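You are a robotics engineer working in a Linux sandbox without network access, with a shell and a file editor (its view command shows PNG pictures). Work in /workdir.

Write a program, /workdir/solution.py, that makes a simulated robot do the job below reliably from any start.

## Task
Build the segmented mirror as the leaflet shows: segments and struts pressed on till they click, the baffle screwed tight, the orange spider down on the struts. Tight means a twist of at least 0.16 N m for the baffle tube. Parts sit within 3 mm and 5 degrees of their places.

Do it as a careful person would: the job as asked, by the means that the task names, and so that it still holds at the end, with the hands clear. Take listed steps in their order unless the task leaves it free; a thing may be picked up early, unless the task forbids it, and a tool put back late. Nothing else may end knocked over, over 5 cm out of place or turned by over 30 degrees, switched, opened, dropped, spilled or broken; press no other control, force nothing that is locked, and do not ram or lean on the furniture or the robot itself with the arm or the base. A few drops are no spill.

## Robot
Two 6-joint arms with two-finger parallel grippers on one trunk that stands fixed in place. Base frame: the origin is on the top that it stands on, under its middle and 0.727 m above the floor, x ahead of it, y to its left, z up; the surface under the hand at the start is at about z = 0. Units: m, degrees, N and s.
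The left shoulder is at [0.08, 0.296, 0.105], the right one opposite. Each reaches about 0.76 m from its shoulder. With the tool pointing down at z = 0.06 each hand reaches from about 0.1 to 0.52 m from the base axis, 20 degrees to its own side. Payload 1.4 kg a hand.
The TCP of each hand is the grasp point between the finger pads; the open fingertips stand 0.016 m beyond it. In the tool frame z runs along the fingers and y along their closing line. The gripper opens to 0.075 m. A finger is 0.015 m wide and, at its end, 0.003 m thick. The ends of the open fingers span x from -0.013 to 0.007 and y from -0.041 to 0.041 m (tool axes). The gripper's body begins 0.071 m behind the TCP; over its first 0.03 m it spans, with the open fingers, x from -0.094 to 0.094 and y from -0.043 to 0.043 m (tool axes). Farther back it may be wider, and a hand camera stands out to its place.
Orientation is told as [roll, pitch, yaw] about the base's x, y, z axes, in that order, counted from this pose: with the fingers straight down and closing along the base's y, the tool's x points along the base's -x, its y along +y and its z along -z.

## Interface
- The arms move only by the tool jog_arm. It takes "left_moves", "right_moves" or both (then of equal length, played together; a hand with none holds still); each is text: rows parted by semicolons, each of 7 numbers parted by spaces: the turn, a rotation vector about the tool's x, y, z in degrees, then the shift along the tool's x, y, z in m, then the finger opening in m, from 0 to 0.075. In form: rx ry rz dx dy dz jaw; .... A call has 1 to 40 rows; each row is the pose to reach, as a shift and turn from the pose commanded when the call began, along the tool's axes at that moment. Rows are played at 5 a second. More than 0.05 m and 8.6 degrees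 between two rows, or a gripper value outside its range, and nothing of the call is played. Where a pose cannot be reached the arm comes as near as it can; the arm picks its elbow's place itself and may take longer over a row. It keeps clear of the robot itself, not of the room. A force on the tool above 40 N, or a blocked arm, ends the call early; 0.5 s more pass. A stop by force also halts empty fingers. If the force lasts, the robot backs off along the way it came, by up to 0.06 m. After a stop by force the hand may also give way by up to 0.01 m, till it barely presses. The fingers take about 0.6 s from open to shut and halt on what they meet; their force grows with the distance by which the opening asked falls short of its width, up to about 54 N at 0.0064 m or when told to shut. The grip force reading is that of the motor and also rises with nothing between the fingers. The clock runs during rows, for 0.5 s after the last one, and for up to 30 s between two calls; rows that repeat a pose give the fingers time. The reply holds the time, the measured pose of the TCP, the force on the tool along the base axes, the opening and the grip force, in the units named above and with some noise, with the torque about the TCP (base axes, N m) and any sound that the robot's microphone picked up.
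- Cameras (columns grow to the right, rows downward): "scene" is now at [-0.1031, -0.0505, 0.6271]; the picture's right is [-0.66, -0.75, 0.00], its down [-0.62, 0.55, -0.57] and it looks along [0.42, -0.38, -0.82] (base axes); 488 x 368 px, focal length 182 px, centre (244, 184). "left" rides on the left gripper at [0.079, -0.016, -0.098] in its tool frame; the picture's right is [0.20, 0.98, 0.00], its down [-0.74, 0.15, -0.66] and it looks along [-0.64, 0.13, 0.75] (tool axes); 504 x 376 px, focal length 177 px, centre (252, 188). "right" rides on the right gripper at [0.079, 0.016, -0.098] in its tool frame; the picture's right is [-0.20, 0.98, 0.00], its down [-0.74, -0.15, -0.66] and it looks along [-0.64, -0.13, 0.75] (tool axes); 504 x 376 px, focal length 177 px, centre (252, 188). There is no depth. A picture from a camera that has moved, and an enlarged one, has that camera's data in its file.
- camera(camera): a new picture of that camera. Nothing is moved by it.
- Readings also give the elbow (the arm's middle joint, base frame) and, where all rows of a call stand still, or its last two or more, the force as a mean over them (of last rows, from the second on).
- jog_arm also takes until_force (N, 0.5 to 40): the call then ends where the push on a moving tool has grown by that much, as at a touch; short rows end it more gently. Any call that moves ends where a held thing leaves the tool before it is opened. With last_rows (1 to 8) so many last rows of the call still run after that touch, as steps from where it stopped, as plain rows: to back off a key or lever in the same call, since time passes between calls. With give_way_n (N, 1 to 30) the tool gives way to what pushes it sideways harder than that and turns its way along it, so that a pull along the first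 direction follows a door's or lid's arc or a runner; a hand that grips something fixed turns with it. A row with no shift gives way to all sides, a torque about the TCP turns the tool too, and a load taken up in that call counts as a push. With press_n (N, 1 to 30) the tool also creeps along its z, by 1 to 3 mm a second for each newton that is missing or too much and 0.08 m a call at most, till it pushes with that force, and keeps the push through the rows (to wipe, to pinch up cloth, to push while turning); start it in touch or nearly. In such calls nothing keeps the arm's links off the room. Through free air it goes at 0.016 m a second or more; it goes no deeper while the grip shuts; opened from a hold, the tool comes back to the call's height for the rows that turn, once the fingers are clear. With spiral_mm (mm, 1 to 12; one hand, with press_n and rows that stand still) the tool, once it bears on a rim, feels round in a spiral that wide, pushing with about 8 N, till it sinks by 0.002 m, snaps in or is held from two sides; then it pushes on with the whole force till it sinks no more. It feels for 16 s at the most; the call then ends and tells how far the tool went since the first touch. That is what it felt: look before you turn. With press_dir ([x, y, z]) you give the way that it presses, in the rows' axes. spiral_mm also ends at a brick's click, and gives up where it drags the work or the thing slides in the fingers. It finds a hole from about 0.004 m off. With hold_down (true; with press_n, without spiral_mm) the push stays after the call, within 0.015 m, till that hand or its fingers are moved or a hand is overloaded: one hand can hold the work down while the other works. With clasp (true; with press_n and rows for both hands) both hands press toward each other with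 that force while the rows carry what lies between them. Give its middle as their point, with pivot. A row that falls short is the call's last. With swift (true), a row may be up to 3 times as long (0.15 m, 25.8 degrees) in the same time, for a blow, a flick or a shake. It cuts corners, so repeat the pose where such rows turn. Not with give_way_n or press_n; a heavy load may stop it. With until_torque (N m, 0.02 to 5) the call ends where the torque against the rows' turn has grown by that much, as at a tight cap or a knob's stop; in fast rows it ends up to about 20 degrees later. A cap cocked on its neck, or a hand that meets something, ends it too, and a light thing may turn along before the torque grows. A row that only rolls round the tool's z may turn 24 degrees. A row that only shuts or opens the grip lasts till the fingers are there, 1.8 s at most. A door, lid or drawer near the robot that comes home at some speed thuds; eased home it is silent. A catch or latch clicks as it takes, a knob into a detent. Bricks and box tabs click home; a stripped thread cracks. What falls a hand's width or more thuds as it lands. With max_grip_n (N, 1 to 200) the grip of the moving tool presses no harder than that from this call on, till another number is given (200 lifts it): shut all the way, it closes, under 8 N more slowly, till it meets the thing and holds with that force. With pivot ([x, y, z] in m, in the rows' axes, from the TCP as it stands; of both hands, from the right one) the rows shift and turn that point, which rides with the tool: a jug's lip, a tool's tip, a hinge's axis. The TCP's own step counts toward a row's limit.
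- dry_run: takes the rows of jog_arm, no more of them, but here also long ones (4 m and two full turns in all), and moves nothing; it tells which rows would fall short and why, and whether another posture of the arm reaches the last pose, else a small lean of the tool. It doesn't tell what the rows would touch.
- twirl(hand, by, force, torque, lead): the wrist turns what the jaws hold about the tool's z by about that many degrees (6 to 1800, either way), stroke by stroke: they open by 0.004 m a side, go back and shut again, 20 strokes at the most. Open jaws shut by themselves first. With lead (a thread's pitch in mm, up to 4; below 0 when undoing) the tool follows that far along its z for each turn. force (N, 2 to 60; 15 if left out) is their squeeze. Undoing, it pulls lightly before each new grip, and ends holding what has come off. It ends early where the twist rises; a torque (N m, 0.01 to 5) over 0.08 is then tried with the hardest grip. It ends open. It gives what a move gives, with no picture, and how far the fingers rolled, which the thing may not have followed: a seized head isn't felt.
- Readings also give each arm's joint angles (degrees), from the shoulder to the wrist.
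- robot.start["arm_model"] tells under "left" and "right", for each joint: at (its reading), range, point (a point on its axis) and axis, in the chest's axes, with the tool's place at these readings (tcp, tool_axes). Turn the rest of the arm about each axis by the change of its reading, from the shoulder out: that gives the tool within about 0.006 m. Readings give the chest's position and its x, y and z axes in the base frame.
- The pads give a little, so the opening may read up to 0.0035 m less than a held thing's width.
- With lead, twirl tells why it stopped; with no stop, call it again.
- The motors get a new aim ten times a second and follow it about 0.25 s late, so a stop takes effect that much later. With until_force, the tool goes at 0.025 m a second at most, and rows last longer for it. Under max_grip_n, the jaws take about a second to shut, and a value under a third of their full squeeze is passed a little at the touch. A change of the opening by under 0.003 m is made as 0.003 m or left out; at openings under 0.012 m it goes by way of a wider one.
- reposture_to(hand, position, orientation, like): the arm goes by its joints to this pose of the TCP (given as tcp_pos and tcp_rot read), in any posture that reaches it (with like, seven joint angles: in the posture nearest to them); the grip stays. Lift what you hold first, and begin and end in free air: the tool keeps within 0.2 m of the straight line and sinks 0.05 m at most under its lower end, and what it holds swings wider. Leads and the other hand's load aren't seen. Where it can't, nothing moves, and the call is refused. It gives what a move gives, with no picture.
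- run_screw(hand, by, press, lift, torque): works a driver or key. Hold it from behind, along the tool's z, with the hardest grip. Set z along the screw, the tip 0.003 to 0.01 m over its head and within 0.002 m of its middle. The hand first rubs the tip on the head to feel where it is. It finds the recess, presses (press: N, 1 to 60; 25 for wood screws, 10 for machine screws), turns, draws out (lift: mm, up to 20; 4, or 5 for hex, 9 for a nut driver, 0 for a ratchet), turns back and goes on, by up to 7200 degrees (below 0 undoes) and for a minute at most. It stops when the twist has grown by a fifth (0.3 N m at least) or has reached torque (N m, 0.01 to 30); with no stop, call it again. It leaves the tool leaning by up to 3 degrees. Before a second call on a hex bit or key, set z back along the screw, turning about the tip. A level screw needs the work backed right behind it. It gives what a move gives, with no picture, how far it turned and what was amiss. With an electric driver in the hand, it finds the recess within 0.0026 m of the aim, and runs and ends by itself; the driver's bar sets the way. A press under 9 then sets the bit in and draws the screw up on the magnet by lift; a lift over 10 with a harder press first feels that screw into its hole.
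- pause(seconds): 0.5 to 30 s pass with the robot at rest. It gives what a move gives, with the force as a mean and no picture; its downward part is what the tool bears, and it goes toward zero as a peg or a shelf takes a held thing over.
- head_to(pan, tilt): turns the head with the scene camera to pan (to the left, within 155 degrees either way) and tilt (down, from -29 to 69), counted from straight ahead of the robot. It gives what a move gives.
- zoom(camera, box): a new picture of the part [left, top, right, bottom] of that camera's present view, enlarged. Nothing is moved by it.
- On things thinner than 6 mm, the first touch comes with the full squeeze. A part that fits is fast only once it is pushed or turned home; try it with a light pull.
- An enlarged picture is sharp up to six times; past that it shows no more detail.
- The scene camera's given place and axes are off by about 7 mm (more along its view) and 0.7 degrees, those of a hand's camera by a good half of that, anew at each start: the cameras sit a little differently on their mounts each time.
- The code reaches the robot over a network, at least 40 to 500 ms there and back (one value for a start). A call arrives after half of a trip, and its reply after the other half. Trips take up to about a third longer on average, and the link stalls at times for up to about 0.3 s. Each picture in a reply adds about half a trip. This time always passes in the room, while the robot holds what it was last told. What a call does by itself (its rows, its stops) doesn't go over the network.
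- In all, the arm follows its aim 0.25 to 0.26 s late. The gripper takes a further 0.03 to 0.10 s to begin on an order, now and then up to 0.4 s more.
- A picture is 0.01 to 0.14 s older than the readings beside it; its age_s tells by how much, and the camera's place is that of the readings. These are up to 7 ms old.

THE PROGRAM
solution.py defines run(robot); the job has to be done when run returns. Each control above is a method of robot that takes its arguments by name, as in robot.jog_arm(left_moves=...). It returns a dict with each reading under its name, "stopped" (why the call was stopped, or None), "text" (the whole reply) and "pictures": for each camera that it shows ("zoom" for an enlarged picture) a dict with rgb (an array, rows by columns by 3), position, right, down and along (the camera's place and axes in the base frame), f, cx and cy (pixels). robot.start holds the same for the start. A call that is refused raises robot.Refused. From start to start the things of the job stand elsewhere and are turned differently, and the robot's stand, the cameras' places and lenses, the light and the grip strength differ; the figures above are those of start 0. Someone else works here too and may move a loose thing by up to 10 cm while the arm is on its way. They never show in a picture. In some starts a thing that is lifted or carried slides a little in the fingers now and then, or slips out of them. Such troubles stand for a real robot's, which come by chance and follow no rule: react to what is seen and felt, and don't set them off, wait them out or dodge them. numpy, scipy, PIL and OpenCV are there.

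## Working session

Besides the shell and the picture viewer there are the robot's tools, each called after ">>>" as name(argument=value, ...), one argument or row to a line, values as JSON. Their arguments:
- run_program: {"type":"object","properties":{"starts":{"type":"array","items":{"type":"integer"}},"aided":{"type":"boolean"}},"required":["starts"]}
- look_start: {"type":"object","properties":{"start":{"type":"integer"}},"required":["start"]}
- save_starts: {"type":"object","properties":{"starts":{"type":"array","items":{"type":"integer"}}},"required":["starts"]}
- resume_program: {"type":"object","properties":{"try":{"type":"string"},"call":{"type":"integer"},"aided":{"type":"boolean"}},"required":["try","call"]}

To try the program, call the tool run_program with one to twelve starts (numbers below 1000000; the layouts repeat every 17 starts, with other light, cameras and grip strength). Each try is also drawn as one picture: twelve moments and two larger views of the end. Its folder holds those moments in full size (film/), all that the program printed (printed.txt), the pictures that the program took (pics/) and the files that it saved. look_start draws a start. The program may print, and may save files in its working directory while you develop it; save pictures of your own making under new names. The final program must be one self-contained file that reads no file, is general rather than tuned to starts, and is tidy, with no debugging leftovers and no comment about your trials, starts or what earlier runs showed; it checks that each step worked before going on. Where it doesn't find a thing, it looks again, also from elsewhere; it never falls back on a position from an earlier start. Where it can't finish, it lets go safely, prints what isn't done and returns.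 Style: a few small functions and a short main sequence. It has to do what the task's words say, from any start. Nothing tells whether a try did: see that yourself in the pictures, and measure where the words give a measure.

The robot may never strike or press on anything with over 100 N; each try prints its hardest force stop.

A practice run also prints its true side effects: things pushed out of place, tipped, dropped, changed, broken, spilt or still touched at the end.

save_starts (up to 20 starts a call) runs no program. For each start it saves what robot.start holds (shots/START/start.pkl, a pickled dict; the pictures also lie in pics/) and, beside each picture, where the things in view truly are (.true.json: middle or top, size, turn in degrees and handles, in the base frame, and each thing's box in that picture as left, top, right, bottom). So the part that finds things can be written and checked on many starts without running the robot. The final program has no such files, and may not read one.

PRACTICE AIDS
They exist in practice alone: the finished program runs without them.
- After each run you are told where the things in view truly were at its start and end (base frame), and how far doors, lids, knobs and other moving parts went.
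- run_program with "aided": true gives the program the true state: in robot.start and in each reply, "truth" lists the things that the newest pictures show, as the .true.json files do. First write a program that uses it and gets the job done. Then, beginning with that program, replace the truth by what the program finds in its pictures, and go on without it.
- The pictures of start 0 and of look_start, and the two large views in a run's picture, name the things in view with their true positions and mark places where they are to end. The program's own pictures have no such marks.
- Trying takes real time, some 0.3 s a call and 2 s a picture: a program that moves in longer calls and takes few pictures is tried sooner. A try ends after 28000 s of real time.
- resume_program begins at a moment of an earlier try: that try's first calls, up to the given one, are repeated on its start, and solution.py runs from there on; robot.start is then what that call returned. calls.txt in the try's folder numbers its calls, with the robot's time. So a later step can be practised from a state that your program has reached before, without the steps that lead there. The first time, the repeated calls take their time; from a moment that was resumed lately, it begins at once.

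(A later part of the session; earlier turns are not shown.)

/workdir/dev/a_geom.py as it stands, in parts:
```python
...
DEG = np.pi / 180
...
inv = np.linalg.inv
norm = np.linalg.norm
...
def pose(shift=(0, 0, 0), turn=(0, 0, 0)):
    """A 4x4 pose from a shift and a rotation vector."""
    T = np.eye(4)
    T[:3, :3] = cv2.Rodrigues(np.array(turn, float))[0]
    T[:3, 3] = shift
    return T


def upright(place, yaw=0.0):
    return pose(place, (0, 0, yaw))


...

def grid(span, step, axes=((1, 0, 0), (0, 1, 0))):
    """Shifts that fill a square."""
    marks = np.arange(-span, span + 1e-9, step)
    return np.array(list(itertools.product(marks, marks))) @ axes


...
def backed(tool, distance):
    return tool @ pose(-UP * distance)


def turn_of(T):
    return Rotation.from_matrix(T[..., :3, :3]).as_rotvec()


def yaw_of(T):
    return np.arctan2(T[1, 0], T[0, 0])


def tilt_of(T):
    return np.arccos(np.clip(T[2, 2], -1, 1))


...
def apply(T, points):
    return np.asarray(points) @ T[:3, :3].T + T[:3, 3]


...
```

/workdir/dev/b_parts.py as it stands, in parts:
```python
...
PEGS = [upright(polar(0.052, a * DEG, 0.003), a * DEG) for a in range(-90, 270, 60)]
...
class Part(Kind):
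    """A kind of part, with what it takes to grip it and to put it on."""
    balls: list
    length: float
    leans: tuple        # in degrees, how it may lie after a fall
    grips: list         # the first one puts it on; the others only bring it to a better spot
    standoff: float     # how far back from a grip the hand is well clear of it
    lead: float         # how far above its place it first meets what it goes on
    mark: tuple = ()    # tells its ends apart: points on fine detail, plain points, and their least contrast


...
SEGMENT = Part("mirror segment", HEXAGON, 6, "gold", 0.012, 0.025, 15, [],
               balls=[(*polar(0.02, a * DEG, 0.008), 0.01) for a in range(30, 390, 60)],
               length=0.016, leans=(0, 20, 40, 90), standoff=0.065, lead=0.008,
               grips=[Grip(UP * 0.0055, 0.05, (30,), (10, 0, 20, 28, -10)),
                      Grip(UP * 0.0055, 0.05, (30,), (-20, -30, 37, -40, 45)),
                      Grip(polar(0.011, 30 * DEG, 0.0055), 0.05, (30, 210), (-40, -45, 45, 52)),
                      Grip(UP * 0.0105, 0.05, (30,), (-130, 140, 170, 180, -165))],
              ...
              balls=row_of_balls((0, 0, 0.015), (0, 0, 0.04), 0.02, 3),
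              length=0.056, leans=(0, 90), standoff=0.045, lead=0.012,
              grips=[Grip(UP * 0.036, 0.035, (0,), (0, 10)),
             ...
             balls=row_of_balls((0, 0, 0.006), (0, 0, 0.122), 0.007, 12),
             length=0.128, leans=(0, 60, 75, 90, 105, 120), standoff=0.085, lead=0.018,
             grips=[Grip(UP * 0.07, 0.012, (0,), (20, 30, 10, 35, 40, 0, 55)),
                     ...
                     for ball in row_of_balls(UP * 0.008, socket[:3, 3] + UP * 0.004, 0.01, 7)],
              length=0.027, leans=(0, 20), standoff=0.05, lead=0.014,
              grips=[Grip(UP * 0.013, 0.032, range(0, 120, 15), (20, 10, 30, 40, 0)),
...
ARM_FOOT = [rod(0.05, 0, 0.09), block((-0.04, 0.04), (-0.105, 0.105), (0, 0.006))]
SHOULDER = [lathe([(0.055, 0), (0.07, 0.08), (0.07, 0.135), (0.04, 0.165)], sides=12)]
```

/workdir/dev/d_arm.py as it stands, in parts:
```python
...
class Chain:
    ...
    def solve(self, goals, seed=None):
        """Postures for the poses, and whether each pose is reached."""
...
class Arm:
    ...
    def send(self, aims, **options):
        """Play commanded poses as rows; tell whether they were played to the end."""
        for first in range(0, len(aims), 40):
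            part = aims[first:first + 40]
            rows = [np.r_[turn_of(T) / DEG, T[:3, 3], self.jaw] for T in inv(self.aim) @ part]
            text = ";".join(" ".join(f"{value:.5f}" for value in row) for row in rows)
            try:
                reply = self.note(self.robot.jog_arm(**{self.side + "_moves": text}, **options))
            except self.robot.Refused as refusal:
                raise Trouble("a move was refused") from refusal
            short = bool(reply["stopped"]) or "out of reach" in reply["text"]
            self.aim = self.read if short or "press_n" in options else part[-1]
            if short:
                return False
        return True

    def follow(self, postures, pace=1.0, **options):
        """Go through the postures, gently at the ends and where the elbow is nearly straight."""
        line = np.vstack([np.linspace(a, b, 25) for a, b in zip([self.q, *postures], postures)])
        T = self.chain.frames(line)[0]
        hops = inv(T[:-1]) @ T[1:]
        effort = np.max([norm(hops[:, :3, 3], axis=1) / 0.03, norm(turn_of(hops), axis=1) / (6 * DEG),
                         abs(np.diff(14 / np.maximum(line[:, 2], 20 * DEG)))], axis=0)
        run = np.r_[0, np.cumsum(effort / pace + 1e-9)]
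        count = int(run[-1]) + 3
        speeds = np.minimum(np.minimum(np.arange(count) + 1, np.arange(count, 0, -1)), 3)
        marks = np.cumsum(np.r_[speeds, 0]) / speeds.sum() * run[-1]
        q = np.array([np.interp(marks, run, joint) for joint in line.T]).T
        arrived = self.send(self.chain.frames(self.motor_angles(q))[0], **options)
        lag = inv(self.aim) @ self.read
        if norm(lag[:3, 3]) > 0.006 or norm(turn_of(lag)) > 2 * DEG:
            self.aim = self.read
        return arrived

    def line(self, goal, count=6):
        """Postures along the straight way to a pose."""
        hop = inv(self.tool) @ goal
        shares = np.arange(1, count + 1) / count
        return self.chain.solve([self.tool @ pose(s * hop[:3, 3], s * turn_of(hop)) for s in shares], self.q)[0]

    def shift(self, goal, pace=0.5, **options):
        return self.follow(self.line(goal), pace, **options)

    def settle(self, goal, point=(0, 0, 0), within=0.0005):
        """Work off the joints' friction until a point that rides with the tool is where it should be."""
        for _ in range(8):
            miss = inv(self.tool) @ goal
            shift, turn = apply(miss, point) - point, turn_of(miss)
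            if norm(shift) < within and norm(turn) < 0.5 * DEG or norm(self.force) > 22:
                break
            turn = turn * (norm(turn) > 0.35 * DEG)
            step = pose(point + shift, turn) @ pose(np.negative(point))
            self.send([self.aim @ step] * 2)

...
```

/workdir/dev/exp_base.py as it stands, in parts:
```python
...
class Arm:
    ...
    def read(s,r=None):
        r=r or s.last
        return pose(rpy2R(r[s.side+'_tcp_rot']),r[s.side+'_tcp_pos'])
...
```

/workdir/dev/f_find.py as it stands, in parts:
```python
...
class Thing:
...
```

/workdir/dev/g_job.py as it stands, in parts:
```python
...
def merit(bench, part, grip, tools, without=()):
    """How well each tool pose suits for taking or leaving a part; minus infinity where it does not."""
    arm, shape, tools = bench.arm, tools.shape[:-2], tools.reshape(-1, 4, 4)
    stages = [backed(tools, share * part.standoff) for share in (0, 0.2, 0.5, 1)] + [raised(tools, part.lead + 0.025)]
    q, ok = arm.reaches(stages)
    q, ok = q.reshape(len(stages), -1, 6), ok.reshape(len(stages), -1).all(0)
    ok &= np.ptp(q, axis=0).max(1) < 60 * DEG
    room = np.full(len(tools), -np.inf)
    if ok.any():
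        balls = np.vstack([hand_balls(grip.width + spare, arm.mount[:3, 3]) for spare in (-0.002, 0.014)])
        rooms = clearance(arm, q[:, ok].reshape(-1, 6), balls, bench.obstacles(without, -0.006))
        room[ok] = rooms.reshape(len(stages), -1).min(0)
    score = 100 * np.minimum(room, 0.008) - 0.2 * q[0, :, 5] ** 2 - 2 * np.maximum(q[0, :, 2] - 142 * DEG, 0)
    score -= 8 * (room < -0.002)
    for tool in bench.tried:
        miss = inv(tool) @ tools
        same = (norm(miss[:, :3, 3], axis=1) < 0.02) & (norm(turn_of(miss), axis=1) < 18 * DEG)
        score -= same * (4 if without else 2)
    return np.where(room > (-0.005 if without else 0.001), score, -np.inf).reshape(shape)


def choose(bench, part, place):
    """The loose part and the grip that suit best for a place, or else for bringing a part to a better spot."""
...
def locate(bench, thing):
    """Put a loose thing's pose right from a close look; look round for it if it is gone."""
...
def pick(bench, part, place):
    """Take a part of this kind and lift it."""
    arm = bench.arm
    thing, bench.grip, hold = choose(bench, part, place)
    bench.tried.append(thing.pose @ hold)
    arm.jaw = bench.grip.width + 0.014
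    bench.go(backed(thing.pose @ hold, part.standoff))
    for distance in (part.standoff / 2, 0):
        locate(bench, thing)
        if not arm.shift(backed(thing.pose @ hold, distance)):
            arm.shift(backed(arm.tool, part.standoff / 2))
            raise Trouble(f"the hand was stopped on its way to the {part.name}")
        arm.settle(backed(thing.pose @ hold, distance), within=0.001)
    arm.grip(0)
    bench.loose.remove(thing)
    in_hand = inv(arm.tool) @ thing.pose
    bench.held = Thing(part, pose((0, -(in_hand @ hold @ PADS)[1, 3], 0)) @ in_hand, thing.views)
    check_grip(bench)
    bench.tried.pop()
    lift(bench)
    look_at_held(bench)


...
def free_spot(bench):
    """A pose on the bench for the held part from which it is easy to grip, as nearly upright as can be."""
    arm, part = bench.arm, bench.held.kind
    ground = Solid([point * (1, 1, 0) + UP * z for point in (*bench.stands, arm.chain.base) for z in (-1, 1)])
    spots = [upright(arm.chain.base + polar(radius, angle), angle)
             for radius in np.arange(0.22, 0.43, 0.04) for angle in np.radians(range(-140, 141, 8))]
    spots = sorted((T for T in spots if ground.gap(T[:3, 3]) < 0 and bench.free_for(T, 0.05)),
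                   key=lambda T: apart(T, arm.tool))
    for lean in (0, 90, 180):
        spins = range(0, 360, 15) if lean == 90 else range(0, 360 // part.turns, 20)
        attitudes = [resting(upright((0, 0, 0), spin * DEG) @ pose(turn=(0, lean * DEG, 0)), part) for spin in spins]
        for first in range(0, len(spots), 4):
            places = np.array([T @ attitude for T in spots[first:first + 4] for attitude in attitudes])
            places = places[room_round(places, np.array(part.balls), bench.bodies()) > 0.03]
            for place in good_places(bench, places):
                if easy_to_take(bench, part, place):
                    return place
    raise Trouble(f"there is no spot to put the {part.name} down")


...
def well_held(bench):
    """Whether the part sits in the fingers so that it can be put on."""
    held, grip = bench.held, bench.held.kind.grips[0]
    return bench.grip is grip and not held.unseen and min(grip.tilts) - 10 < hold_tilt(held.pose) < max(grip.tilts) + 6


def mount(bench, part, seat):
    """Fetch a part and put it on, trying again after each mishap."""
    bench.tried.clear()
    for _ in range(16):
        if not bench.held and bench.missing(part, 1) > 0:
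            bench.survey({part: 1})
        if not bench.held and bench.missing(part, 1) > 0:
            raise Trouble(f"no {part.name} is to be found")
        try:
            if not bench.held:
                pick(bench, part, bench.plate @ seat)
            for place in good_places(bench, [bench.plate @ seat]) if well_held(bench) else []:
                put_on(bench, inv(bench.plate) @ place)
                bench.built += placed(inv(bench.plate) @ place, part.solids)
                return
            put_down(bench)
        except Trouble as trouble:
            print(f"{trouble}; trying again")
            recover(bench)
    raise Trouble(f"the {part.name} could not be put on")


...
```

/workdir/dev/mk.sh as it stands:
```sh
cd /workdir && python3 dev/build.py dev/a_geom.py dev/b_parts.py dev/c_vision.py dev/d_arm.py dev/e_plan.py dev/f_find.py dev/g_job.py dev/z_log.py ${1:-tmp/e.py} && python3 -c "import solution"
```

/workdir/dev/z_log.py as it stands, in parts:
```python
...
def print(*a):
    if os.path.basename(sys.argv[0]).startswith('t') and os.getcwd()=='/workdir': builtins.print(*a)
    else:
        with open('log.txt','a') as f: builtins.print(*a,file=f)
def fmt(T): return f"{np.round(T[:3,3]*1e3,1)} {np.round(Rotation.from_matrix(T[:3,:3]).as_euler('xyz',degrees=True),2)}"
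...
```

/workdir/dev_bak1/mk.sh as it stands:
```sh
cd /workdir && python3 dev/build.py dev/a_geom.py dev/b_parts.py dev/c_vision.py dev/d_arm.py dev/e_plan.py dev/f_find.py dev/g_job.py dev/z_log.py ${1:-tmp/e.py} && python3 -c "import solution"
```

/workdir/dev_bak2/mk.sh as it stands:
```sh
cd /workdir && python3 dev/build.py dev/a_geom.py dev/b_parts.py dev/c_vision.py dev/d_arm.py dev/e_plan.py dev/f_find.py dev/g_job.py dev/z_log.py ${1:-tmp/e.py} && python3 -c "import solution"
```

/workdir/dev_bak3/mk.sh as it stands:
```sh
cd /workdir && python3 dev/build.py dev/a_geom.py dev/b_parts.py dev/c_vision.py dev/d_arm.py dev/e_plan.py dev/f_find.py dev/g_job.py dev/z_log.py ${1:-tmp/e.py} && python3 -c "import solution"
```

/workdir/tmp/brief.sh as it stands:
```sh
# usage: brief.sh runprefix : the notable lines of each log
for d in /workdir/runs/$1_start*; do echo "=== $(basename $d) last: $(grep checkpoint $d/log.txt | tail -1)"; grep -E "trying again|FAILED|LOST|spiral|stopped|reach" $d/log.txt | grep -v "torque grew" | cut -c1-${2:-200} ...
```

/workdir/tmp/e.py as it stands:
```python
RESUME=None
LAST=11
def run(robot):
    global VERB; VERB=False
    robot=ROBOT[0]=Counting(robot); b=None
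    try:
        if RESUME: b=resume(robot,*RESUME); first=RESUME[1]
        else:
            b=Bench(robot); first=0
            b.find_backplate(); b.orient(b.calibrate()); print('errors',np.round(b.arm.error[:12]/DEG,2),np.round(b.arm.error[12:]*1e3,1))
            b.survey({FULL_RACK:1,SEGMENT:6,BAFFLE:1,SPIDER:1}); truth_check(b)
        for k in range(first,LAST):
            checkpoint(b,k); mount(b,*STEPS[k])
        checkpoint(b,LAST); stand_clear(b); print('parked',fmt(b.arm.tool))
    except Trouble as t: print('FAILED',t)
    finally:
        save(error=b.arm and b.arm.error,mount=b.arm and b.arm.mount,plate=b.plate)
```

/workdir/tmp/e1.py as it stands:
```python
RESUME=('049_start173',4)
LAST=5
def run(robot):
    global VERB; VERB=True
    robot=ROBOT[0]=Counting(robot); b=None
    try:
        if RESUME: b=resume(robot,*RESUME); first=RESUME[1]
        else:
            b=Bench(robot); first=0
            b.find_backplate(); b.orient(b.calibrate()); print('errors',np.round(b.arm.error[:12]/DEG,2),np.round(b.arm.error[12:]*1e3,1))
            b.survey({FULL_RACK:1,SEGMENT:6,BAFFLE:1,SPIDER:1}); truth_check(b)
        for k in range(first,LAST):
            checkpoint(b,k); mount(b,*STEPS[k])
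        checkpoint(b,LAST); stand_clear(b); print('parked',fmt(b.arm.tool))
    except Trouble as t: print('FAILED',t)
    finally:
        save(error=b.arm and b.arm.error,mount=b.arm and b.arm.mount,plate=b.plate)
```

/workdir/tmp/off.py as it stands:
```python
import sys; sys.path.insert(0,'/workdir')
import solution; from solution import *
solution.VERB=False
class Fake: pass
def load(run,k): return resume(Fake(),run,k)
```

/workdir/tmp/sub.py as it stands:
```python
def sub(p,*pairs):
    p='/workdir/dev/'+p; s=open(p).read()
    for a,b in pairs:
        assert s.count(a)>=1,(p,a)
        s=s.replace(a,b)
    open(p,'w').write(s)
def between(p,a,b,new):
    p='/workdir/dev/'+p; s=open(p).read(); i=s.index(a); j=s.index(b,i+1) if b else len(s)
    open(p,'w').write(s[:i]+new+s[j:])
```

View /workdir/tmp/a.png

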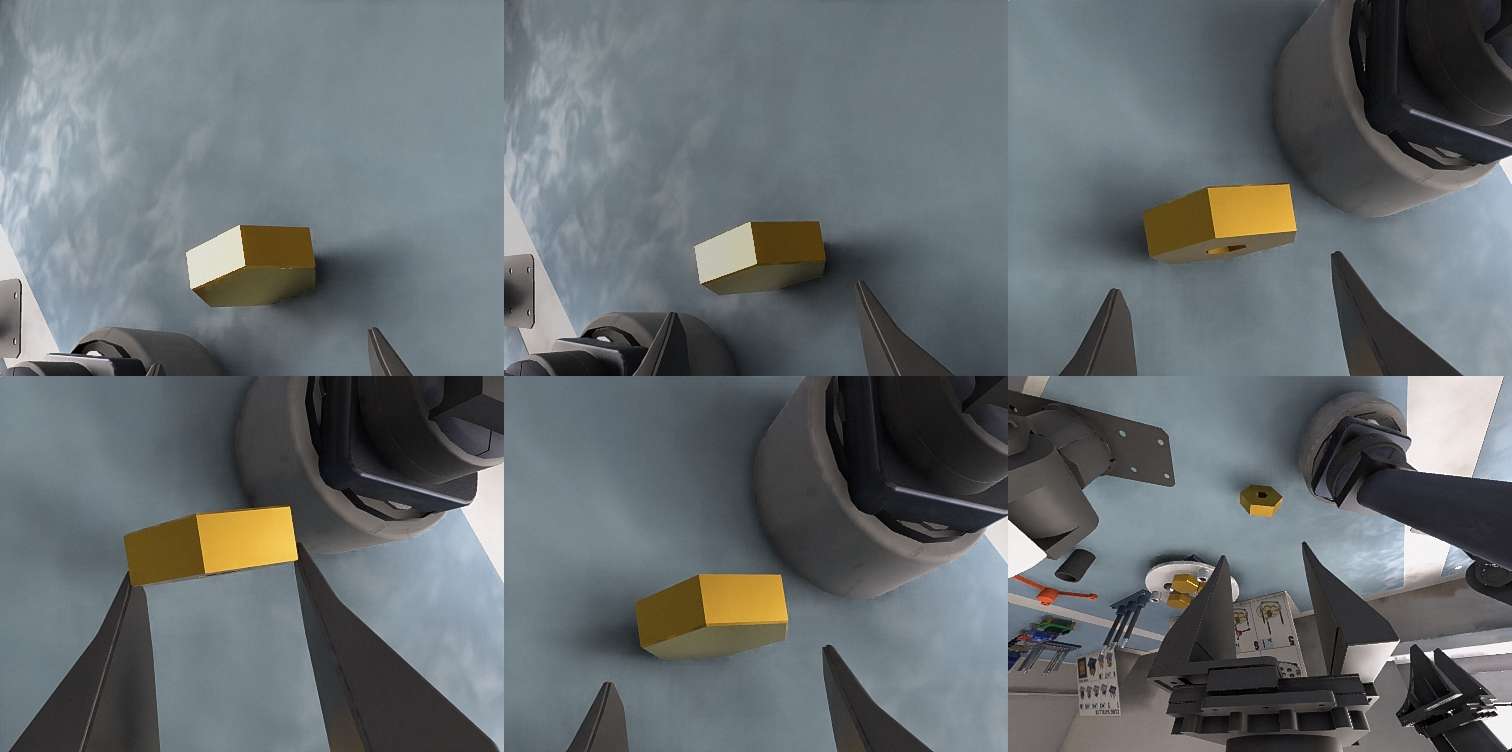

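```bash
cd /workdir/tmp; cat > p_flip.py <<'E'
from sub import sub
sub('a_geom.py',('''def turn_of(T):
''','''def between(A, B, count):
    """Evenly spaced poses that lead from A to B."""
    hop = inv(A) @ B
    return [A @ pose(share * hop[:3, 3], share * turn_of(hop)) for share in np.arange(1, count + 1) / count]


def span(A, B, length, angle):
    """How far two poses are apart, in steps of this length or of this angle in degrees."""
    hop = inv(A) @ B
    return np.maximum(norm(hop[..., :3, 3], axis=-1) / length, norm(turn_of(hop), axis=-1) / (angle * DEG))


def turn_of(T):
'''),
('''def grid(span, step, axes=((1, 0, 0), (0, 1, 0))):
    """Shifts that fill a square."""
    marks = np.arange(-span, span + 1e-9, step)
    return np.array(list(itertools.product(marks, marks))) @ axes
''','''def grid(reach, step):
    """Level shifts that fill a square."""
    marks = np.arange(-reach, reach + 1e-9, step)
    return np.array(list(itertools.product(marks, marks, [0])))
'''))
s=open('../dev/a_geom.py').read().replace('def span(','def steps_apart('); open('../dev/a_geom.py','w').write(s)
sub('d_arm.py',
('''        for first in range(0, len(aims), 40):
''','''        aims = [*between(self.aim, aims[0], 1 + int(steps_apart(self.aim, aims[0], 0.04, 8))), *aims[1:]]
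        for first in range(0, len(aims), 40):
'''),
('''        hops = inv(T[:-1]) @ T[1:]
        effort = np.max([norm(hops[:, :3, 3], axis=1) / 0.03, norm(turn_of(hops), axis=1) / (6 * DEG),
                         abs(np.diff(14 / np.maximum(line[:, 2], 20 * DEG)))], axis=0)
''','''        effort = np.maximum(steps_apart(T[:-1], T[1:], 0.03, 6), abs(np.diff(14 / np.maximum(line[:, 2], 20 * DEG))))
'''),
('''        lag = inv(self.aim) @ self.read
        if norm(lag[:3, 3]) > 0.006 or norm(turn_of(lag)) > 2 * DEG:
''','''        if steps_apart(self.aim, self.read, 0.006, 2) > 1:
'''),
('''    def line(self, goal, count=6):
        """Postures along the straight way to a pose."""
        hop = inv(self.tool) @ goal
        shares = np.arange(1, count + 1) / count
        return self.chain.solve([self.tool @ pose(s * hop[:3, 3], s * turn_of(hop)) for s in shares], self.q)[0]

    def shift(self, goal, pace=0.5, **options):
        return self.follow(self.line(goal), pace, **options)
''','''    def shift(self, goal, **options):
        """Go straight to a pose."""
        return self.follow(self.chain.solve(between(self.tool, goal, 6), self.q)[0], 0.5, **options)
'''),
('''            if norm(shift) < within and norm(turn) < 0.5 * DEG or norm(self.force) > 22:
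                break
''','''            blocked = norm(self.force) > 22 or steps_apart(self.aim, self.read, 0.012, 4) > 1
            if norm(shift) < within and norm(turn) < 0.5 * DEG or blocked:
                break
'''))
sub('b_parts.py',
("(0.07, 0.135), (0.04, 0.165)]","(0.074, 0.14), (0.04, 0.175)]"),
("(30, 210), (-40, -45, 45, 52)),","(30, 210), (60, -55, 52, -48)),"))
sub('g_job.py',
('''        miss = inv(tool) @ tools
        same = (norm(miss[:, :3, 3], axis=1) < 0.02) & (norm(turn_of(miss), axis=1) < 18 * DEG)
        score -= same * (4 if without else 2)
''','''        score -= (steps_apart(tool, tools, 0.02, 18) < 1) * (4 if without else 2)
'''),
('''    for distance in (part.standoff / 2, 0):
        locate(bench, thing)
        if not arm.shift(backed(thing.pose @ hold, distance)):
''','''    warily = {"until_force": 20} if tilt_of(thing.pose) > 5 * DEG else {}
    for distance in (part.standoff / 2, 0):
        locate(bench, thing)
        if not arm.shift(backed(thing.pose @ hold, distance), **warily):
'''),
('''    for lean in (0, 90, 180):
        spins = range(0, 360, 15) if lean == 90 else range(0, 360 // part.turns, 20)
''','''    for lean in [*(lean for lean in part.leans if lean <= 20), 90, 180]:
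        spins = range(0, 360, 15) if lean % 180 else range(0, 360 // part.turns, 20)
'''),
("    for _ in range(16):\n        if not bench.held and","    for _ in range(20):\n        if not bench.held and"))
E
python3 p_flip.py; cd ..; grep -n "\.line(\|grid(.*,.*,.*axes\|\.shift(.*, 0\.[0-9]*)$" dev/[a-h]_*.py tmp/e_drop.py | grep -v "backed\|raised"; sh dev/mk.sh
cat > tmp/t_flip.py <<'E'
from off import *
import time
b=load('049_start137',5); arm=b.arm; part=SEGMENT; seat=b.plate@PEGS[5]
def corner(tool): 
    return min(apply(tool,[(-0.094,s*0.043,-0.071) for s in (1,-1)])[:,2]), apply(tool,arm.mount[:3,3])[2]
for stage in range(3):
    t=time.time(); b.tried.clear()
    thing,b.grip,hold=choose(b,part,seat); print('pick clearance',np.round(corner(thing.pose@hold),4))
    b.loose.remove(thing); b.held=Thing(part,inv(hold),thing.views); arm.tool=thing.pose@hold
    if well_held(b): break
    place=free_spot(b); print('place',fmt(place),'tilt',round(tilt_of(place)/DEG),np.round(corner(place@hold),4),round(time.time()-t,1))
    if tilt_of(place)<40*DEG: place=upright(place[:3,3]*(1,1,0),yaw_of(place))
    b.loose.append(Thing(part,place,thing.views)); b.held=None
E
python3 tmp/t_flip.py
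```

```text
  choose mirror segment [338.7 -28.1  20. ] [-180.      0.   -156.68] tilt -130 score -7.63
pick clearance [0.1403 0.0196]
place [222.   -5.5  24.9] [180. -90.   0.] tilt 90 [0.0078 0.1379] 3.6
  choose mirror segment [222.   -5.5  24.9] [180. -90.   0.] tilt 60 score -3.52
pick clearance [0.0362 0.1611]
place [228.1  -7.4   8.4] [   0.  -20. -135.] tilt 20 [0.1383 0.0474] 1.0
  choose mirror segment [228.1  -7.4   0. ] [   0.    0. -135.] tilt 10 score 1.07
pick clearance [0.1065 0.1001]<sys>:0: UserWarning: Gimbal lock detected. Setting third angle to zero since it is not possible to uniquely determine all angles.
/workdir/tmp/t_flip.py:8: UserWarning: Gimbal lock detected. Setting third angle to zero since it is not possible to uniquely determine all angles.
  thing,b.grip,hold=choose(b,part,seat); print('pick clearance',np.round(corner(thing.pose@hold),4))
```

```bash
cd /workdir; sed "s/^RESUME=None/RESUME=('049_start137',5)/; s/^LAST=11/LAST=6/" tmp/e.py > tmp/e1.py; sh dev/mk.sh tmp/e1.py
```

```text
(no output)
```

>>> resume_program(
  try="049_start137",
  call=287,
  aided=true,
)

```text
start 137: the program ran to its end; ended at 603 s after 116 calls; force stops 0; side effects: none; picture: runs/051_start137/film.png
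truly, at the start (base frame, m): secondary mirror spider middle [0.429, -0.556, 0.014], turned 114.0 degrees; mirror segment middle [0.282, -0.052, 0.008], turned -124.0 degrees; mirror segment middle [0.219, 0.014, 0.008], turned -151.0 degrees; mirror segment middle [0.2, -0.321, 0.008], turned 29.0 degrees; mirror segment middle [0.149, -0.048, 0.008], turned 2.0 degrees; mirror segment middle [-0.042, -0.1, 0.008], turned -137.0 degrees; mirror segment middle [0.139, -0.179, 0.008], turned -74.0 degrees; baffle tube middle [0.279, -0.395, 0.028], turned 179.0 degrees; carbon strut middle [0.442, -0.329, 0.069], turned -45.0 degrees; carbon strut middle [0.477, -0.364, 0.069], turned -45.0 degrees; carbon strut middle [0.513, -0.4, 0.069], turned -45.0 degrees; leaflet middle [0.542, -0.062, 0.133], turned -53.0 degrees
truly, at the end (base frame, m): secondary mirror spider middle [0.429, -0.556, 0.014], turned 114.0 degrees; mirror segment middle [0.326, -0.234, 0.04], turned 75.0 degrees; mirror segment middle [0.376, -0.221, 0.04], turned -165.0 degrees; mirror segment middle [0.303, -0.147, 0.04], turned 135.0 degrees; mirror segment middle [0.39, -0.17, 0.04], turned -45.0 degrees; mirror segment middle [0.289, -0.197, 0.04], turned -165.0 degrees; mirror segment middle [0.353, -0.134, 0.04], turned 15.0 degrees; carbon strut middle [0.442, -0.329, 0.069], turned -45.0 degrees; carbon strut middle [0.477, -0.364, 0.069], turned -45.0 degrees; carbon strut middle [0.513, -0.4, 0.069], turned -45.0 degrees; coil shield middle [-0.184, 0.226, 0.01], turned -45.0 degrees
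solution.py:1538: UserWarning: Gimbal lock detected. Setting third angle to zero since it is not possible to uniquely determine all angles.
  put_down(bench)
```

```bash
cd /workdir; grep -v "  plate\|press \|stroke\|fallen\|^    [a-z ]* 0\.[0-9]* \[" runs/051_start137/log.txt | sed 's/stopped in row//; s/(right hand): the force on the tool passed its limit//; s/   \. //' | cut -c1-150 | uniq | head -70
```

```text
resumed off by [ 0.1  0.1 -0.1] [0. 0. 0.]
== checkpoint 5 call 287 clock 430.2
  choose mirror segment [338.7 -28.1  20. ] [-180.      0.   -156.68] tilt -130 score -7.63
    locate [-0.4  2.  -0.7] [-1.15 -0.05  0.88] 0.93 115 0.91
    ends nan nan
    locate [-0.3 -1.5 -0. ] [ 0.   -0.25 -0.16] 0.88 104 0.89
    ends nan nan
    held 3 [ 2.5  0.3 -1. ] [ 0.33  0.84 -0.2 ] 0.76 104 [52, 58, 57, 59] SLID
  put_down [222.   -5.5  24.9] [180. -90.   0.]
    held 0 [-0.2  0.   0.6] [ 0.12  0.03 -0.04] 0.83 109 [91, 84, 76, 70] 
      lower [0.2 0.2 9.4] lag 1.5 [-4.4 -1.3 11.1]
      lower [-0.3  0.5  9.5] lag 3.7 [-4.6 -5.4 19.9]
      lower [-0.3  1.   8.4] lag 4.5 [-10.2  -6.9  25.7]
== checkpoint seek1 call 317 clock 481.5
  choose mirror segment [220.3   0.3  28.1] [34.   89.66 34.61] tilt 60 score -3.24
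    locate [-2.4 -1.7 -2.1] [0.46 0.7  2.88] 0.86 124 0.84
    ends nan nan
    locate [ 0.1  0.9 -1.4] [-0.4  -0.03 -0.1 ] 0.89 118 0.94
    ends nan nan
    held 1 [-3.2  0.3  0.5] [ 0.78 -0.25 -0.1 ] 0.70 90 [52, 59, 57, 50] SLID
  put_down [268.3 -34.5   8.4] [-17.5    9.85   5.48]
    held 0 [ 0.2  0.1 -0.5] [-0.1   0.01 -0.14] 0.50 64 [32, 25, 22, 29] 
      lower [-0.  -1.5  7.4] lag 0.0 [0.  0.6 2.1]
      lower [-0.9 -0.1  5.5] lag 0.1 [ 0.3 -0.5  0.1]
      lower [-0.2  0.5  4.1] lag 0.6 [ 0.1 -2.1  1.4]
      lower [1.7 1.7 3.6] lag 1.9 [-0.4 -0.4  3.2]
      lower [2.1 2.9 3.4] lag 3.3 [ 0.4 -1.1  1.3]
      lower [2.  2.8 3.1] lag 5.0 [-0.1  2.2  4.6]
== checkpoint seek2 call 357 clock 540.1
  choose mirror segment [274.6 -29.6   1.7] [  0.     0.   124.24] tilt 10 score 1.07
    locate [0.6 0.6 1.9] [ 0.   0.  -0.4] 0.98 132 0.95
    ends nan 1.1385176
    locate [ 1.2  0.2 -0.4] [ 0.    0.   -0.01] 0.99 134 0.95
    ends nan 0.6346272
    held 1 [-0.6  0.3 -0.9] [-0.61 -0.07 -0.18] 0.95 133 [126, 126, 113, 103] 
    held 1 [ 0.1  0.1 -0.2] [-0.03 -0.06 -0.12] 0.88 102 [88, 90, 81, 75] 
    held 0 [ 0.1 -0.   0. ] [ 0.08 -0.08  0.04] 0.84 98 [83, 79, 71, 61] 
    held 1 [-0.1 -0.   0. ] [ 0.13 -0.06 -0.01] 0.91 83 [76, 76, 68, 59] 
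      lower [-0.4  0.   9.7] lag 0.3 [ 0.5 -1.1  1.4]
      lower [-1.   0.1  7.4] lag -0.0 [ 0.5 -1.5  0.1]
      lower [-0.3 -0.5  5. ] lag -0.3 [-0.6  0.3  1.1]
      lower [-0.3 -0.4  4.1] lag 0.7 [-0.8 -0.1  1.4]
      lower [-0.4 -0.1  2.5] lag 1.1 [ 0.4 -0.5  0.8]
      lower [-0.4  0.3  1.3] lag 1.9 [-2.6 -0.5  4.6]
      lower [-0.4 -0.2  0.9] lag 3.5 [-4.5  0.1 10.6]
      lower [-0.7 -0.5  0.5] lag 5.2 [-0.6  0.2 15. ]
593.1 tool [ 333.4 -233.1   50.8] [ -0.73  -9.36 -14.77] F [-2.6 -0.1 19.2] w 0.0494 60.2 ['heard: snap']
== checkpoint 6 call 402 clock 597.8
parked [  86.4 -126.   188.7] [179.9   20.15 -98.87]
```

```bash
cd /workdir/tmp; cat > p_rest.py <<'E'
from sub import sub
sub('b_parts.py',
('''    leans: tuple        # in degrees, how it may lie after a fall
''','''    leans: tuple        # in degrees, how it may lie after a fall
    rests: tuple        # and how it may lean when it is set down, the best first
'''),
("length=0.016, leans=(0, 20, 40, 90), standoff","length=0.016, leans=(0, 20, 40, 90), rests=(0, 20, 98, 180), standoff"),
("length=0.056, leans=(0, 90), standoff","length=0.056, leans=(0, 90), rests=(0, 90, 180), standoff"),
("leans=(0, 60, 75, 90, 105, 120), standoff","leans=(0, 60, 75, 90, 105, 120), rests=(0, 90), standoff"),
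("length=0.027, leans=(0, 20), standoff","length=0.027, leans=(0, 20), rests=(0, 20, 40), standoff"))
sub('g_job.py',("    for lean in [*(lean for lean in part.leans if lean <= 20), 90, 180]:\n","    for lean in part.rests:\n"))
E
python3 p_rest.py; cd ..; sh dev/mk.sh; python3 tmp/t_flip.py 2>&1 | grep -v -i "warn\|choose(b"
```

```text
  choose mirror segment [338.7 -28.1  20. ] [-180.      0.   -156.68] tilt -130 score -7.63
pick clearance [0.1403 0.0196]
place [237.9  -5.5  26.8] [ 99.22 -29.68 -94.59] tilt 98 [0.0266 0.1532] 3.0
  choose mirror segment [237.9  -5.5  26.8] [ 99.22 -29.68 -94.59] tilt -55 score -3.92
pick clearance [0.123 0.059]
place [228.6  -3.1   8.4] [  0. -20. 120.] tilt 20 [0.0245 0.1559] 1.2
  choose mirror segment [228.6  -3.1   0. ] [  0.   0. 120.] tilt 10 score 1.04
pick clearance [0.1065 0.1001]
```

>>> run_program(
  starts=[190,154,140,141,142,143],
  aided=true,
)

```text
start 190: the program ran to its end; ended at 991 s after 630 calls; force stops 0; side effects: none; picture: runs/052_start190/film.png
truly, at the start (base frame, m): secondary mirror spider middle [0.191, -0.715, 0.014], turned -8.0 degrees; mirror segment middle [0.167, -0.164, 0.008], turned 172.0 degrees; mirror segment middle [0.295, -0.195, 0.008], turned 156.0 degrees; mirror segment middle [0.159, -0.063, 0.008], turned -59.0 degrees; mirror segment middle [0.253, -0.041, 0.008], turned -63.0 degrees; mirror segment middle [0.064, -0.11, 0.008], turned -33.0 degrees; mirror segment middle [0.223, 0.055, 0.008], turned -10.0 degrees; baffle tube middle [0.35, -0.524, 0.028], turned 15.0 degrees; carbon strut middle [0.23, -0.495, 0.069], turned -90.0 degrees; carbon strut middle [0.23, -0.545, 0.069], turned -90.0 degrees; carbon strut middle [0.23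, -0.595, 0.069], turned -90.0 degrees; leaflet middle [0.5, -0.387, 0.133], turned -88.0 degrees; coil shield middle [0.18, 0.34, 0.01], turned -90.0 degrees
truly, at the end (base frame, m): secondary mirror spider middle [0.249, -0.3, 0.159], turned 30.0 degrees; mirror segment middle [0.305, -0.294, 0.04], turned -150.0 degrees; mirror segment middle [0.215, -0.346, 0.04], turned 90.0 degrees; mirror segment middle [0.215, -0.294, 0.04], turned -91.0 degrees; mirror segment middle [0.305, -0.346, 0.04], turned -90.0 degrees; mirror segment middle [0.26, -0.268, 0.04], turned -90.0 degrees; mirror segment middle [0.26, -0.372, 0.04], turned -90.0 degrees; baffle tube middle [0.26, -0.32, 0.056], turned 75.0 degrees; carbon strut middle [0.35, -0.32, 0.094], turned -78.0 degrees; carbon strut middle [0.215, -0.242, 0.094], turned -44.0 degrees; carbon strut middle [0.215, -0.398, 0.094], turned -59.0 degrees; coil shield middle [0.18, 0.34, 0.01], turned -90.0 degrees; valve core middle [0.19, 0.43, 0.046], turned -90.0 degrees; leaflet middle [0.5, -0.387, 0.133], turned -88.0 degrees

start 154: the program ran to its end; ended at 791 s after 503 calls; force stops 0; side effects: none; picture: runs/052_start154/film.png
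truly, at the start (base frame, m): secondary mirror spider middle [0.429, -0.556, 0.014], turned 114.0 degrees; mirror segment middle [0.282, -0.052, 0.008], turned -124.0 degrees; mirror segment middle [0.219, 0.014, 0.008], turned -151.0 degrees; mirror segment middle [0.2, -0.321, 0.008], turned 29.0 degrees; mirror segment middle [0.149, -0.048, 0.008], turned 2.0 degrees; mirror segment middle [-0.042, -0.1, 0.008], turned -137.0 degrees; mirror segment middle [0.139, -0.179, 0.008], turned -74.0 degrees; baffle tube middle [0.279, -0.395, 0.028], turned 179.0 degrees; carbon strut middle [0.442, -0.329, 0.069], turned -45.0 degrees; carbon strut middle [0.477, -0.364, 0.069], turned -45.0 degrees; carbon strut middle [0.513, -0.4, 0.069], turned -45.0 degrees; leaflet middle [0.542, -0.062, 0.133], turned -53.0 degrees
truly, at the end (base frame, m): secondary mirror spider middle [0.346, -0.205, 0.159], turned -165.0 degrees; mirror segment middle [0.353, -0.134, 0.04], turned 135.0 degrees; mirror segment middle [0.376, -0.221, 0.04], turned -165.0 degrees; mirror segment middle [0.289, -0.197, 0.04], turned 135.0 degrees; mirror segment middle [0.39, -0.17, 0.04], turned 15.0 degrees; mirror segment middle [0.326, -0.234, 0.04], turned 135.0 degrees; mirror segment middle [0.303, -0.147, 0.04], turned -45.0 degrees; baffle tube middle [0.339, -0.184, 0.056], turned -149.0 degrees; carbon strut middle [0.403, -0.12, 0.094], turned 16.0 degrees; carbon strut middle [0.252, -0.161, 0.094], turned 16.0 degrees; carbon strut middle [0.363, -0.271, 0.094], turned -30.0 degrees; coil shield middle [-0.184, 0.226, 0.01], turned -45.0 degrees

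start 140: the program ran to its end; ended at 772 s after 477 calls; force stops 0; side effects: none; picture: runs/052_start140/film.png
truly, at the start (base frame, m): secondary mirror spider middle [0.469, -0.613, 0.014], turned -38.0 degrees; mirror segment middle [0.317, -0.38, 0.008], turned -120.0 degrees; mirror segment middle [0.363, -0.484, 0.008], turned 139.0 degrees; mirror segment middle [0.249, -0.102, 0.008], turned -60.0 degrees; mirror segment middle [0.285, -0.187, 0.008], turned 173.0 degrees; mirror segment middle [0.254, 0.029, 0.008], turned -49.0 degrees; mirror segment middle [0.148, -0.04, 0.008], turned -127.0 degrees; baffle tube middle [0.168, -0.178, 0.028], turned -80.0 degrees; carbon strut middle [0.513, -0.4, 0.069], turned -45.0 degrees; carbon strut middle [0.548, -0.435, 0.069], turned -45.0 degrees; carbon strut middle [0.583, -0.47, 0.069], turned -45.0 degrees; leaflet middle [0.54, -0.069, 0.133], turned -50.0 degrees
truly, at the end (base frame, m): secondary mirror spider middle [0.426, -0.238, 0.159], turned -45.0 degrees; mirror segment middle [0.46, -0.241, 0.04], turned -45.0 degrees; mirror segment middle [0.36, -0.268, 0.04], turned -165.0 degrees; mirror segment middle [0.373, -0.218, 0.04], turned -45.0 degrees; mirror segment middle [0.424, -0.204, 0.04], turned 135.0 degrees; baffle tube middle [0.41, -0.255, 0.056], turned -99.0 degrees; carbon strut middle [0.474, -0.191, 0.094], turned 0.0 degrees; carbon strut middle [0.323, -0.231, 0.094], turned -15.0 degrees; carbon strut middle [0.433, -0.342, 0.094], turned -32.0 degrees; coil shield middle [-0.113, 0.156, 0.01], turned -45.0 degrees; valve core middle [-0.17, 0.226, 0.046], turned -45.0 degrees; leaflet middle [0.54, -0.069, 0.133], turned -50.0 degrees

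start 141: the program ran to its end; ended at 346 s after 268 calls; force stops 0; side effects: none; picture: runs/052_start141/film.png
truly, at the start (base frame, m): secondary mirror spider middle [0.596, 0.358, 0.014], turned 98.0 degrees; mirror segment middle [0.103, 0.162, 0.008], turned -139.0 degrees; mirror segment middle [0.425, 0.162, 0.008], turned -42.0 degrees; mirror segment middle [0.298, -0.048, 0.008], turned 104.0 degrees; mirror segment middle [0.23, 0.198, 0.008], turned 28.0 degrees; mirror segment middle [0.34, 0.103, 0.008], turned -43.0 degrees; mirror segment middle [0.258, 0.045, 0.008], turned 154.0 degrees; baffle tube middle [0.392, 0.516, 0.028], turned -89.0 degrees; carbon strut middle [0.47, 0.442, 0.069], turned 45.0 degrees; carbon strut middle [0.506, 0.477, 0.069], turned 45.0 degrees; carbon strut middle [0.541, 0.513, 0.069], turned 45.0 degrees; leaflet middle [0.224, 0.578, 0.133], turned 48.0 degrees
truly, at the end (base frame, m): secondary mirror spider middle [0.596, 0.358, 0.014], turned 98.0 degrees; mirror segment middle [0.069, 0.234, 0.008], turned -124.0 degrees; mirror segment middle [0.275, 0.353, 0.04], turned -15.0 degrees; mirror segment middle [0.312, 0.39, 0.04], turned 165.0 degrees; mirror segment middle [0.339, 0.289, 0.04], turned 45.0 degrees; mirror segment middle [0.288, 0.303, 0.04], turned -75.0 degrees; mirror segment middle [0.362, 0.376, 0.04], turned -135.0 degrees; baffle tube middle [0.392, 0.516, 0.028], turned -89.0 degrees; carbon strut middle [0.47, 0.442, 0.069], turned 45.0 degrees; carbon strut middle [0.506, 0.477, 0.069], turned 45.0 degrees; carbon strut middle [0.541, 0.513, 0.069], turned 45.0 degrees; leaflet middle [0.224, 0.578, 0.133], turned 48.0 degrees; coil shield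 middle [-0.085, -0.184, 0.01], turned 45.0 degrees
solution.py:1072: UserWarning: Gimbal lock detected. Setting third angle to zero since it is not possible to uniquely determine all angles.
  found = views and self.find_fallen(part, views, [point] + self.suspects(views, part, point, 0.16))

start 142: the program ran to its end; ended at 793 s after 503 calls; force stops 0; side effects: none; picture: runs/052_start142/film.png
truly, at the start (base frame, m): secondary mirror spider middle [0.633, -0.553, 0.014], turned 41.0 degrees; mirror segment middle [0.255, -0.384, 0.008], turned -90.0 degrees; mirror segment middle [0.081, -0.098, 0.008], turned 27.0 degrees; mirror segment middle [0.291, -0.112, 0.008], turned 118.0 degrees; mirror segment middle [0.184, -0.033, 0.008], turned 49.0 degrees; mirror segment middle [0.234, -0.246, 0.008], turned 8.0 degrees; mirror segment middle [0.261, 0.066, 0.008], turned -41.0 degrees; baffle tube middle [0.396, -0.368, 0.028], turned -77.0 degrees; carbon strut middle [0.477, -0.364, 0.069], turned -45.0 degrees; carbon strut middle [0.513, -0.4, 0.069], turned -45.0 degrees; carbon strut middle [0.548, -0.435, 0.069], turned -45.0 degrees; leaflet middle [0.527, -0.07, 0.133], turned -45.0 degrees
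truly, at the end (base frame, m): secondary mirror spider middle [0.353, -0.213, 0.159], turned 75.0 degrees; mirror segment middle [0.388, -0.169, 0.04], turned -105.0 degrees; mirror segment middle [0.338, -0.182, 0.04], turned 15.0 degrees; mirror segment middle [0.412, -0.256, 0.04], turned -45.0 degrees; mirror segment middle [0.325, -0.233, 0.04], turned 75.0 degrees; mirror segment middle [0.425, -0.206, 0.04], turned -45.0 degrees; baffle tube middle [0.375, -0.219, 0.056], turned -8.0 degrees; carbon strut middle [0.438, -0.156, 0.094], turned 0.0 degrees; carbon strut middle [0.288, -0.196, 0.094], turned 16.0 degrees; coil shield middle [-0.148, 0.191, 0.01], turned -45.0 degrees; leaflet middle [0.527, -0.07, 0.133], turned -45.0 degrees

start 143: the program ran to its end; ended at 774 s after 542 calls; force stops 0; side effects: none; picture: runs/052_start143/film.png
truly, at the start (base frame, m): secondary mirror spider middle [0.666, -0.573, 0.014], turned 16.0 degrees; mirror segment middle [0.368, -0.443, 0.008], turned -139.0 degrees; mirror segment middle [0.063, -0.093, 0.008], turned 151.0 degrees; mirror segment middle [0.193, -0.192, 0.008], turned 143.0 degrees; mirror segment middle [0.245, -0.119, 0.008], turned -142.0 degrees; mirror segment middle [0.183, -0.364, 0.008], turned -115.0 degrees; mirror segment middle [0.207, -0.047, 0.008], turned 128.0 degrees; baffle tube middle [0.457, -0.469, 0.028], turned -53.0 degrees; carbon strut middle [0.513, -0.4, 0.069], turned -45.0 degrees; carbon strut middle [0.548, -0.435, 0.069], turned -45.0 degrees; carbon strut middle [0.583, -0.47, 0.069], turned -45.0 degrees
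truly, at the end (base frame, m): secondary mirror spider middle [0.388, -0.249, 0.159], turned 75.0 degrees; mirror segment middle [0.373, -0.218, 0.04], turned -45.0 degrees; mirror segment middle [0.424, -0.204, 0.04], turned 75.0 degrees; mirror segment middle [0.36, -0.268, 0.04], turned -165.0 degrees; mirror segment middle [0.46, -0.241, 0.04], turned -165.0 degrees; mirror segment middle [0.397, -0.305, 0.04], turned -45.0 degrees; mirror segment middle [0.447, -0.291, 0.04], turned 75.0 degrees; baffle tube middle [0.41, -0.255, 0.056], turned -24.0 degrees; carbon strut middle [0.474, -0.191, 0.094], turned 0.0 degrees; carbon strut middle [0.323, -0.231, 0.094], turned -15.0 degrees; carbon strut middle [0.433, -0.341, 0.094], turned -33.0 degrees; coil shield middle [-0.113, 0.156, 0.01], turned -45.0 degrees; valve core middle [-0.17, 0.226, 0.046], turned -45.0 degrees
```

```bash
cd /workdir; sh tmp/brief.sh 052 150 4 | grep -v "Warn\|found = " | cut -c1-170; awk '/checkpoint 5 /{f=1} f' runs/052_start141/log.txt | grep -v "  plate\|press \|stroke\|^    [a-z ]* 0\.[0-9]* \[" | sed 's/stopped in row//; s/   \. //; s/np.float64//g' | cut -c1-200 | uniq | head -50
```

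```text
=== 052_start140 last: == checkpoint 11 call 476 clock 766.9
   . 698.9 tool [ 441.1 -341.6  114.7] [ -2.66 -35.55   1.33] F [ 4.6 -3.   2.1] w 0.0106 57.1 ['the right tool went since the first touch: [0.0, 0.00
      spiral [0.6 0.5 1.2] [ 1.19  1.42 -0.29] ['head pan, tilt: [-17.8, 53.3]', 'heard: snap', 'stopped in row 3 (right hand): it sank and bears agai
=== 052_start141 last: == checkpoint seek3 call 227 clock 308.6
the mirror segment was not where it had been; trying again
FAILED no mirror segment is to be found
=== 052_start142 last: == checkpoint 11 call 502 clock 788.7
the mirror segment was not where it had been; trying again
=== 052_start143 last: == checkpoint 11 call 541 clock 769.5
the mirror segment was not where it had been; trying again
   . 667.2 tool [ 431.1 -337.7  114.4] [ -2.15 -34.86   0.96] F [ 3.6 -2.7  3.8] w 0.0106 59.9 ['the right tool went since the first touch: [0.0005, 0
      spiral [ 1.3 -1.3  0.9] [ 1.01  0.75 -0.68] ['head pan, tilt: [-36.4, 56.7]', 'heard: snap', 'stopped in row 3 (right hand): it sank and bears a
=== 052_start154 last: == checkpoint 11 call 502 clock 786.4
the mirror segment was not where it had been; trying again
=== 052_start190 last: == checkpoint 11 call 629 clock 986.4
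the mirror segment is not in the fingers; trying again
      LOST at [189.4 -64.6   0.1] [-0.    0.    0.22] 0.0
   . 343.9 tool [150.2   6.4  52.8] [ 0.02 -9.92 96.11] F [-0.4 -2.2 -2.1] w 0.0 40.7 ['stopped in row 5 (right hand): the held thing left the tool; t
the mirror segment is not in the fingers; trying again
== checkpoint 5 call 204 clock 258.2
  choose mirror segment [118.6 159.1   0. ] [-0.06 -0.02 41.16] tilt 0 score 0.1
    locate [1.1 2.8 0.8] [0.06 0.02 0.03] 0.82 116 0.83
    locate [-16.6 -11.8  -0. ] [ 0.  0. -2.] 0.0 0 0.0
== checkpoint seek1 call 216 clock 275.8
    fallen [101.6 137.9   8. ] [ 0.  0. 45.] 0.0 0 True [0, (0.01), (0.0)]
    fallen [125.6 141.9  24.9] [ 14.43  14.   -33.22] 0.0 0 True [(0.0), (0.01), (0.01)]
    fallen [133.6 137.9  23.7] [ 12.25  38.38 -20.72] 0.0 0 True [0, (0.01), (0.01)]
    fallen [133.6 141.9  24.9] [80. 90.  0.] 0.0 0 True [(0.01), (0.01), (0.0)]
== checkpoint seek2 call 222 clock 292.0
    fallen [638.7 369.1  17. ] [ -5.19  52.79 -27.66] 0.21 13 False [(0.25), (0.29)]
    fallen [639.3 368.2  20.7] [ 103.23   80.47 -110.68] 0.31 18 False [(0.2), (0.33)]
    fallen [632.5 373.   15.9] [  -6.56    4.76 -127.24] 0.31 22 False [(0.4), (0.32)]
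    fallen [635.1 373.9   9.7] [-2.56  8.62 45.28] 0.34 21 False [(0.34), (0.35)]
    fallen [570.  328.2   9.6] [-8.83  5.82 38.56] 0.27 30 True [(0.44), (0.14)]
    fallen [635.5 297.9  25.8] [ 3.05 17.91 84.15] 0.33 30 True [(0.58), (0.1)]
== checkpoint seek3 call 227 clock 308.6
    fallen [663.9 422.4  13. ] [ 2.37  2.8  29.31] 0.24 16 True [(0.47), (0.15)]
    fallen [663.1 291.7  16.5] [-4.52 17.82 33.61] 0.21 33 True [(0.57), (0.1)]
    fallen [576.  334.6  11.6] [  7.94  16.49 122.71] 0.23 31 True [(0.44), 0]
    fallen [670.8 470.1   5.7] [ 0.71 -0.6  -4.42] 0.37 20 True [(0.84), (0.07)]
    fallen [660.9 290.1  17.9] [-2.39 19.88 40.04] 0.28 46 True [(0.38), (0.06)]
    fallen [577.8 329.4  13.6] [-16.82   9.85  36.67] 0.31 43 True [(0.42), (0.22)]
the mirror segment was not where it had been; trying again
FAILED no mirror segment is to be found
```

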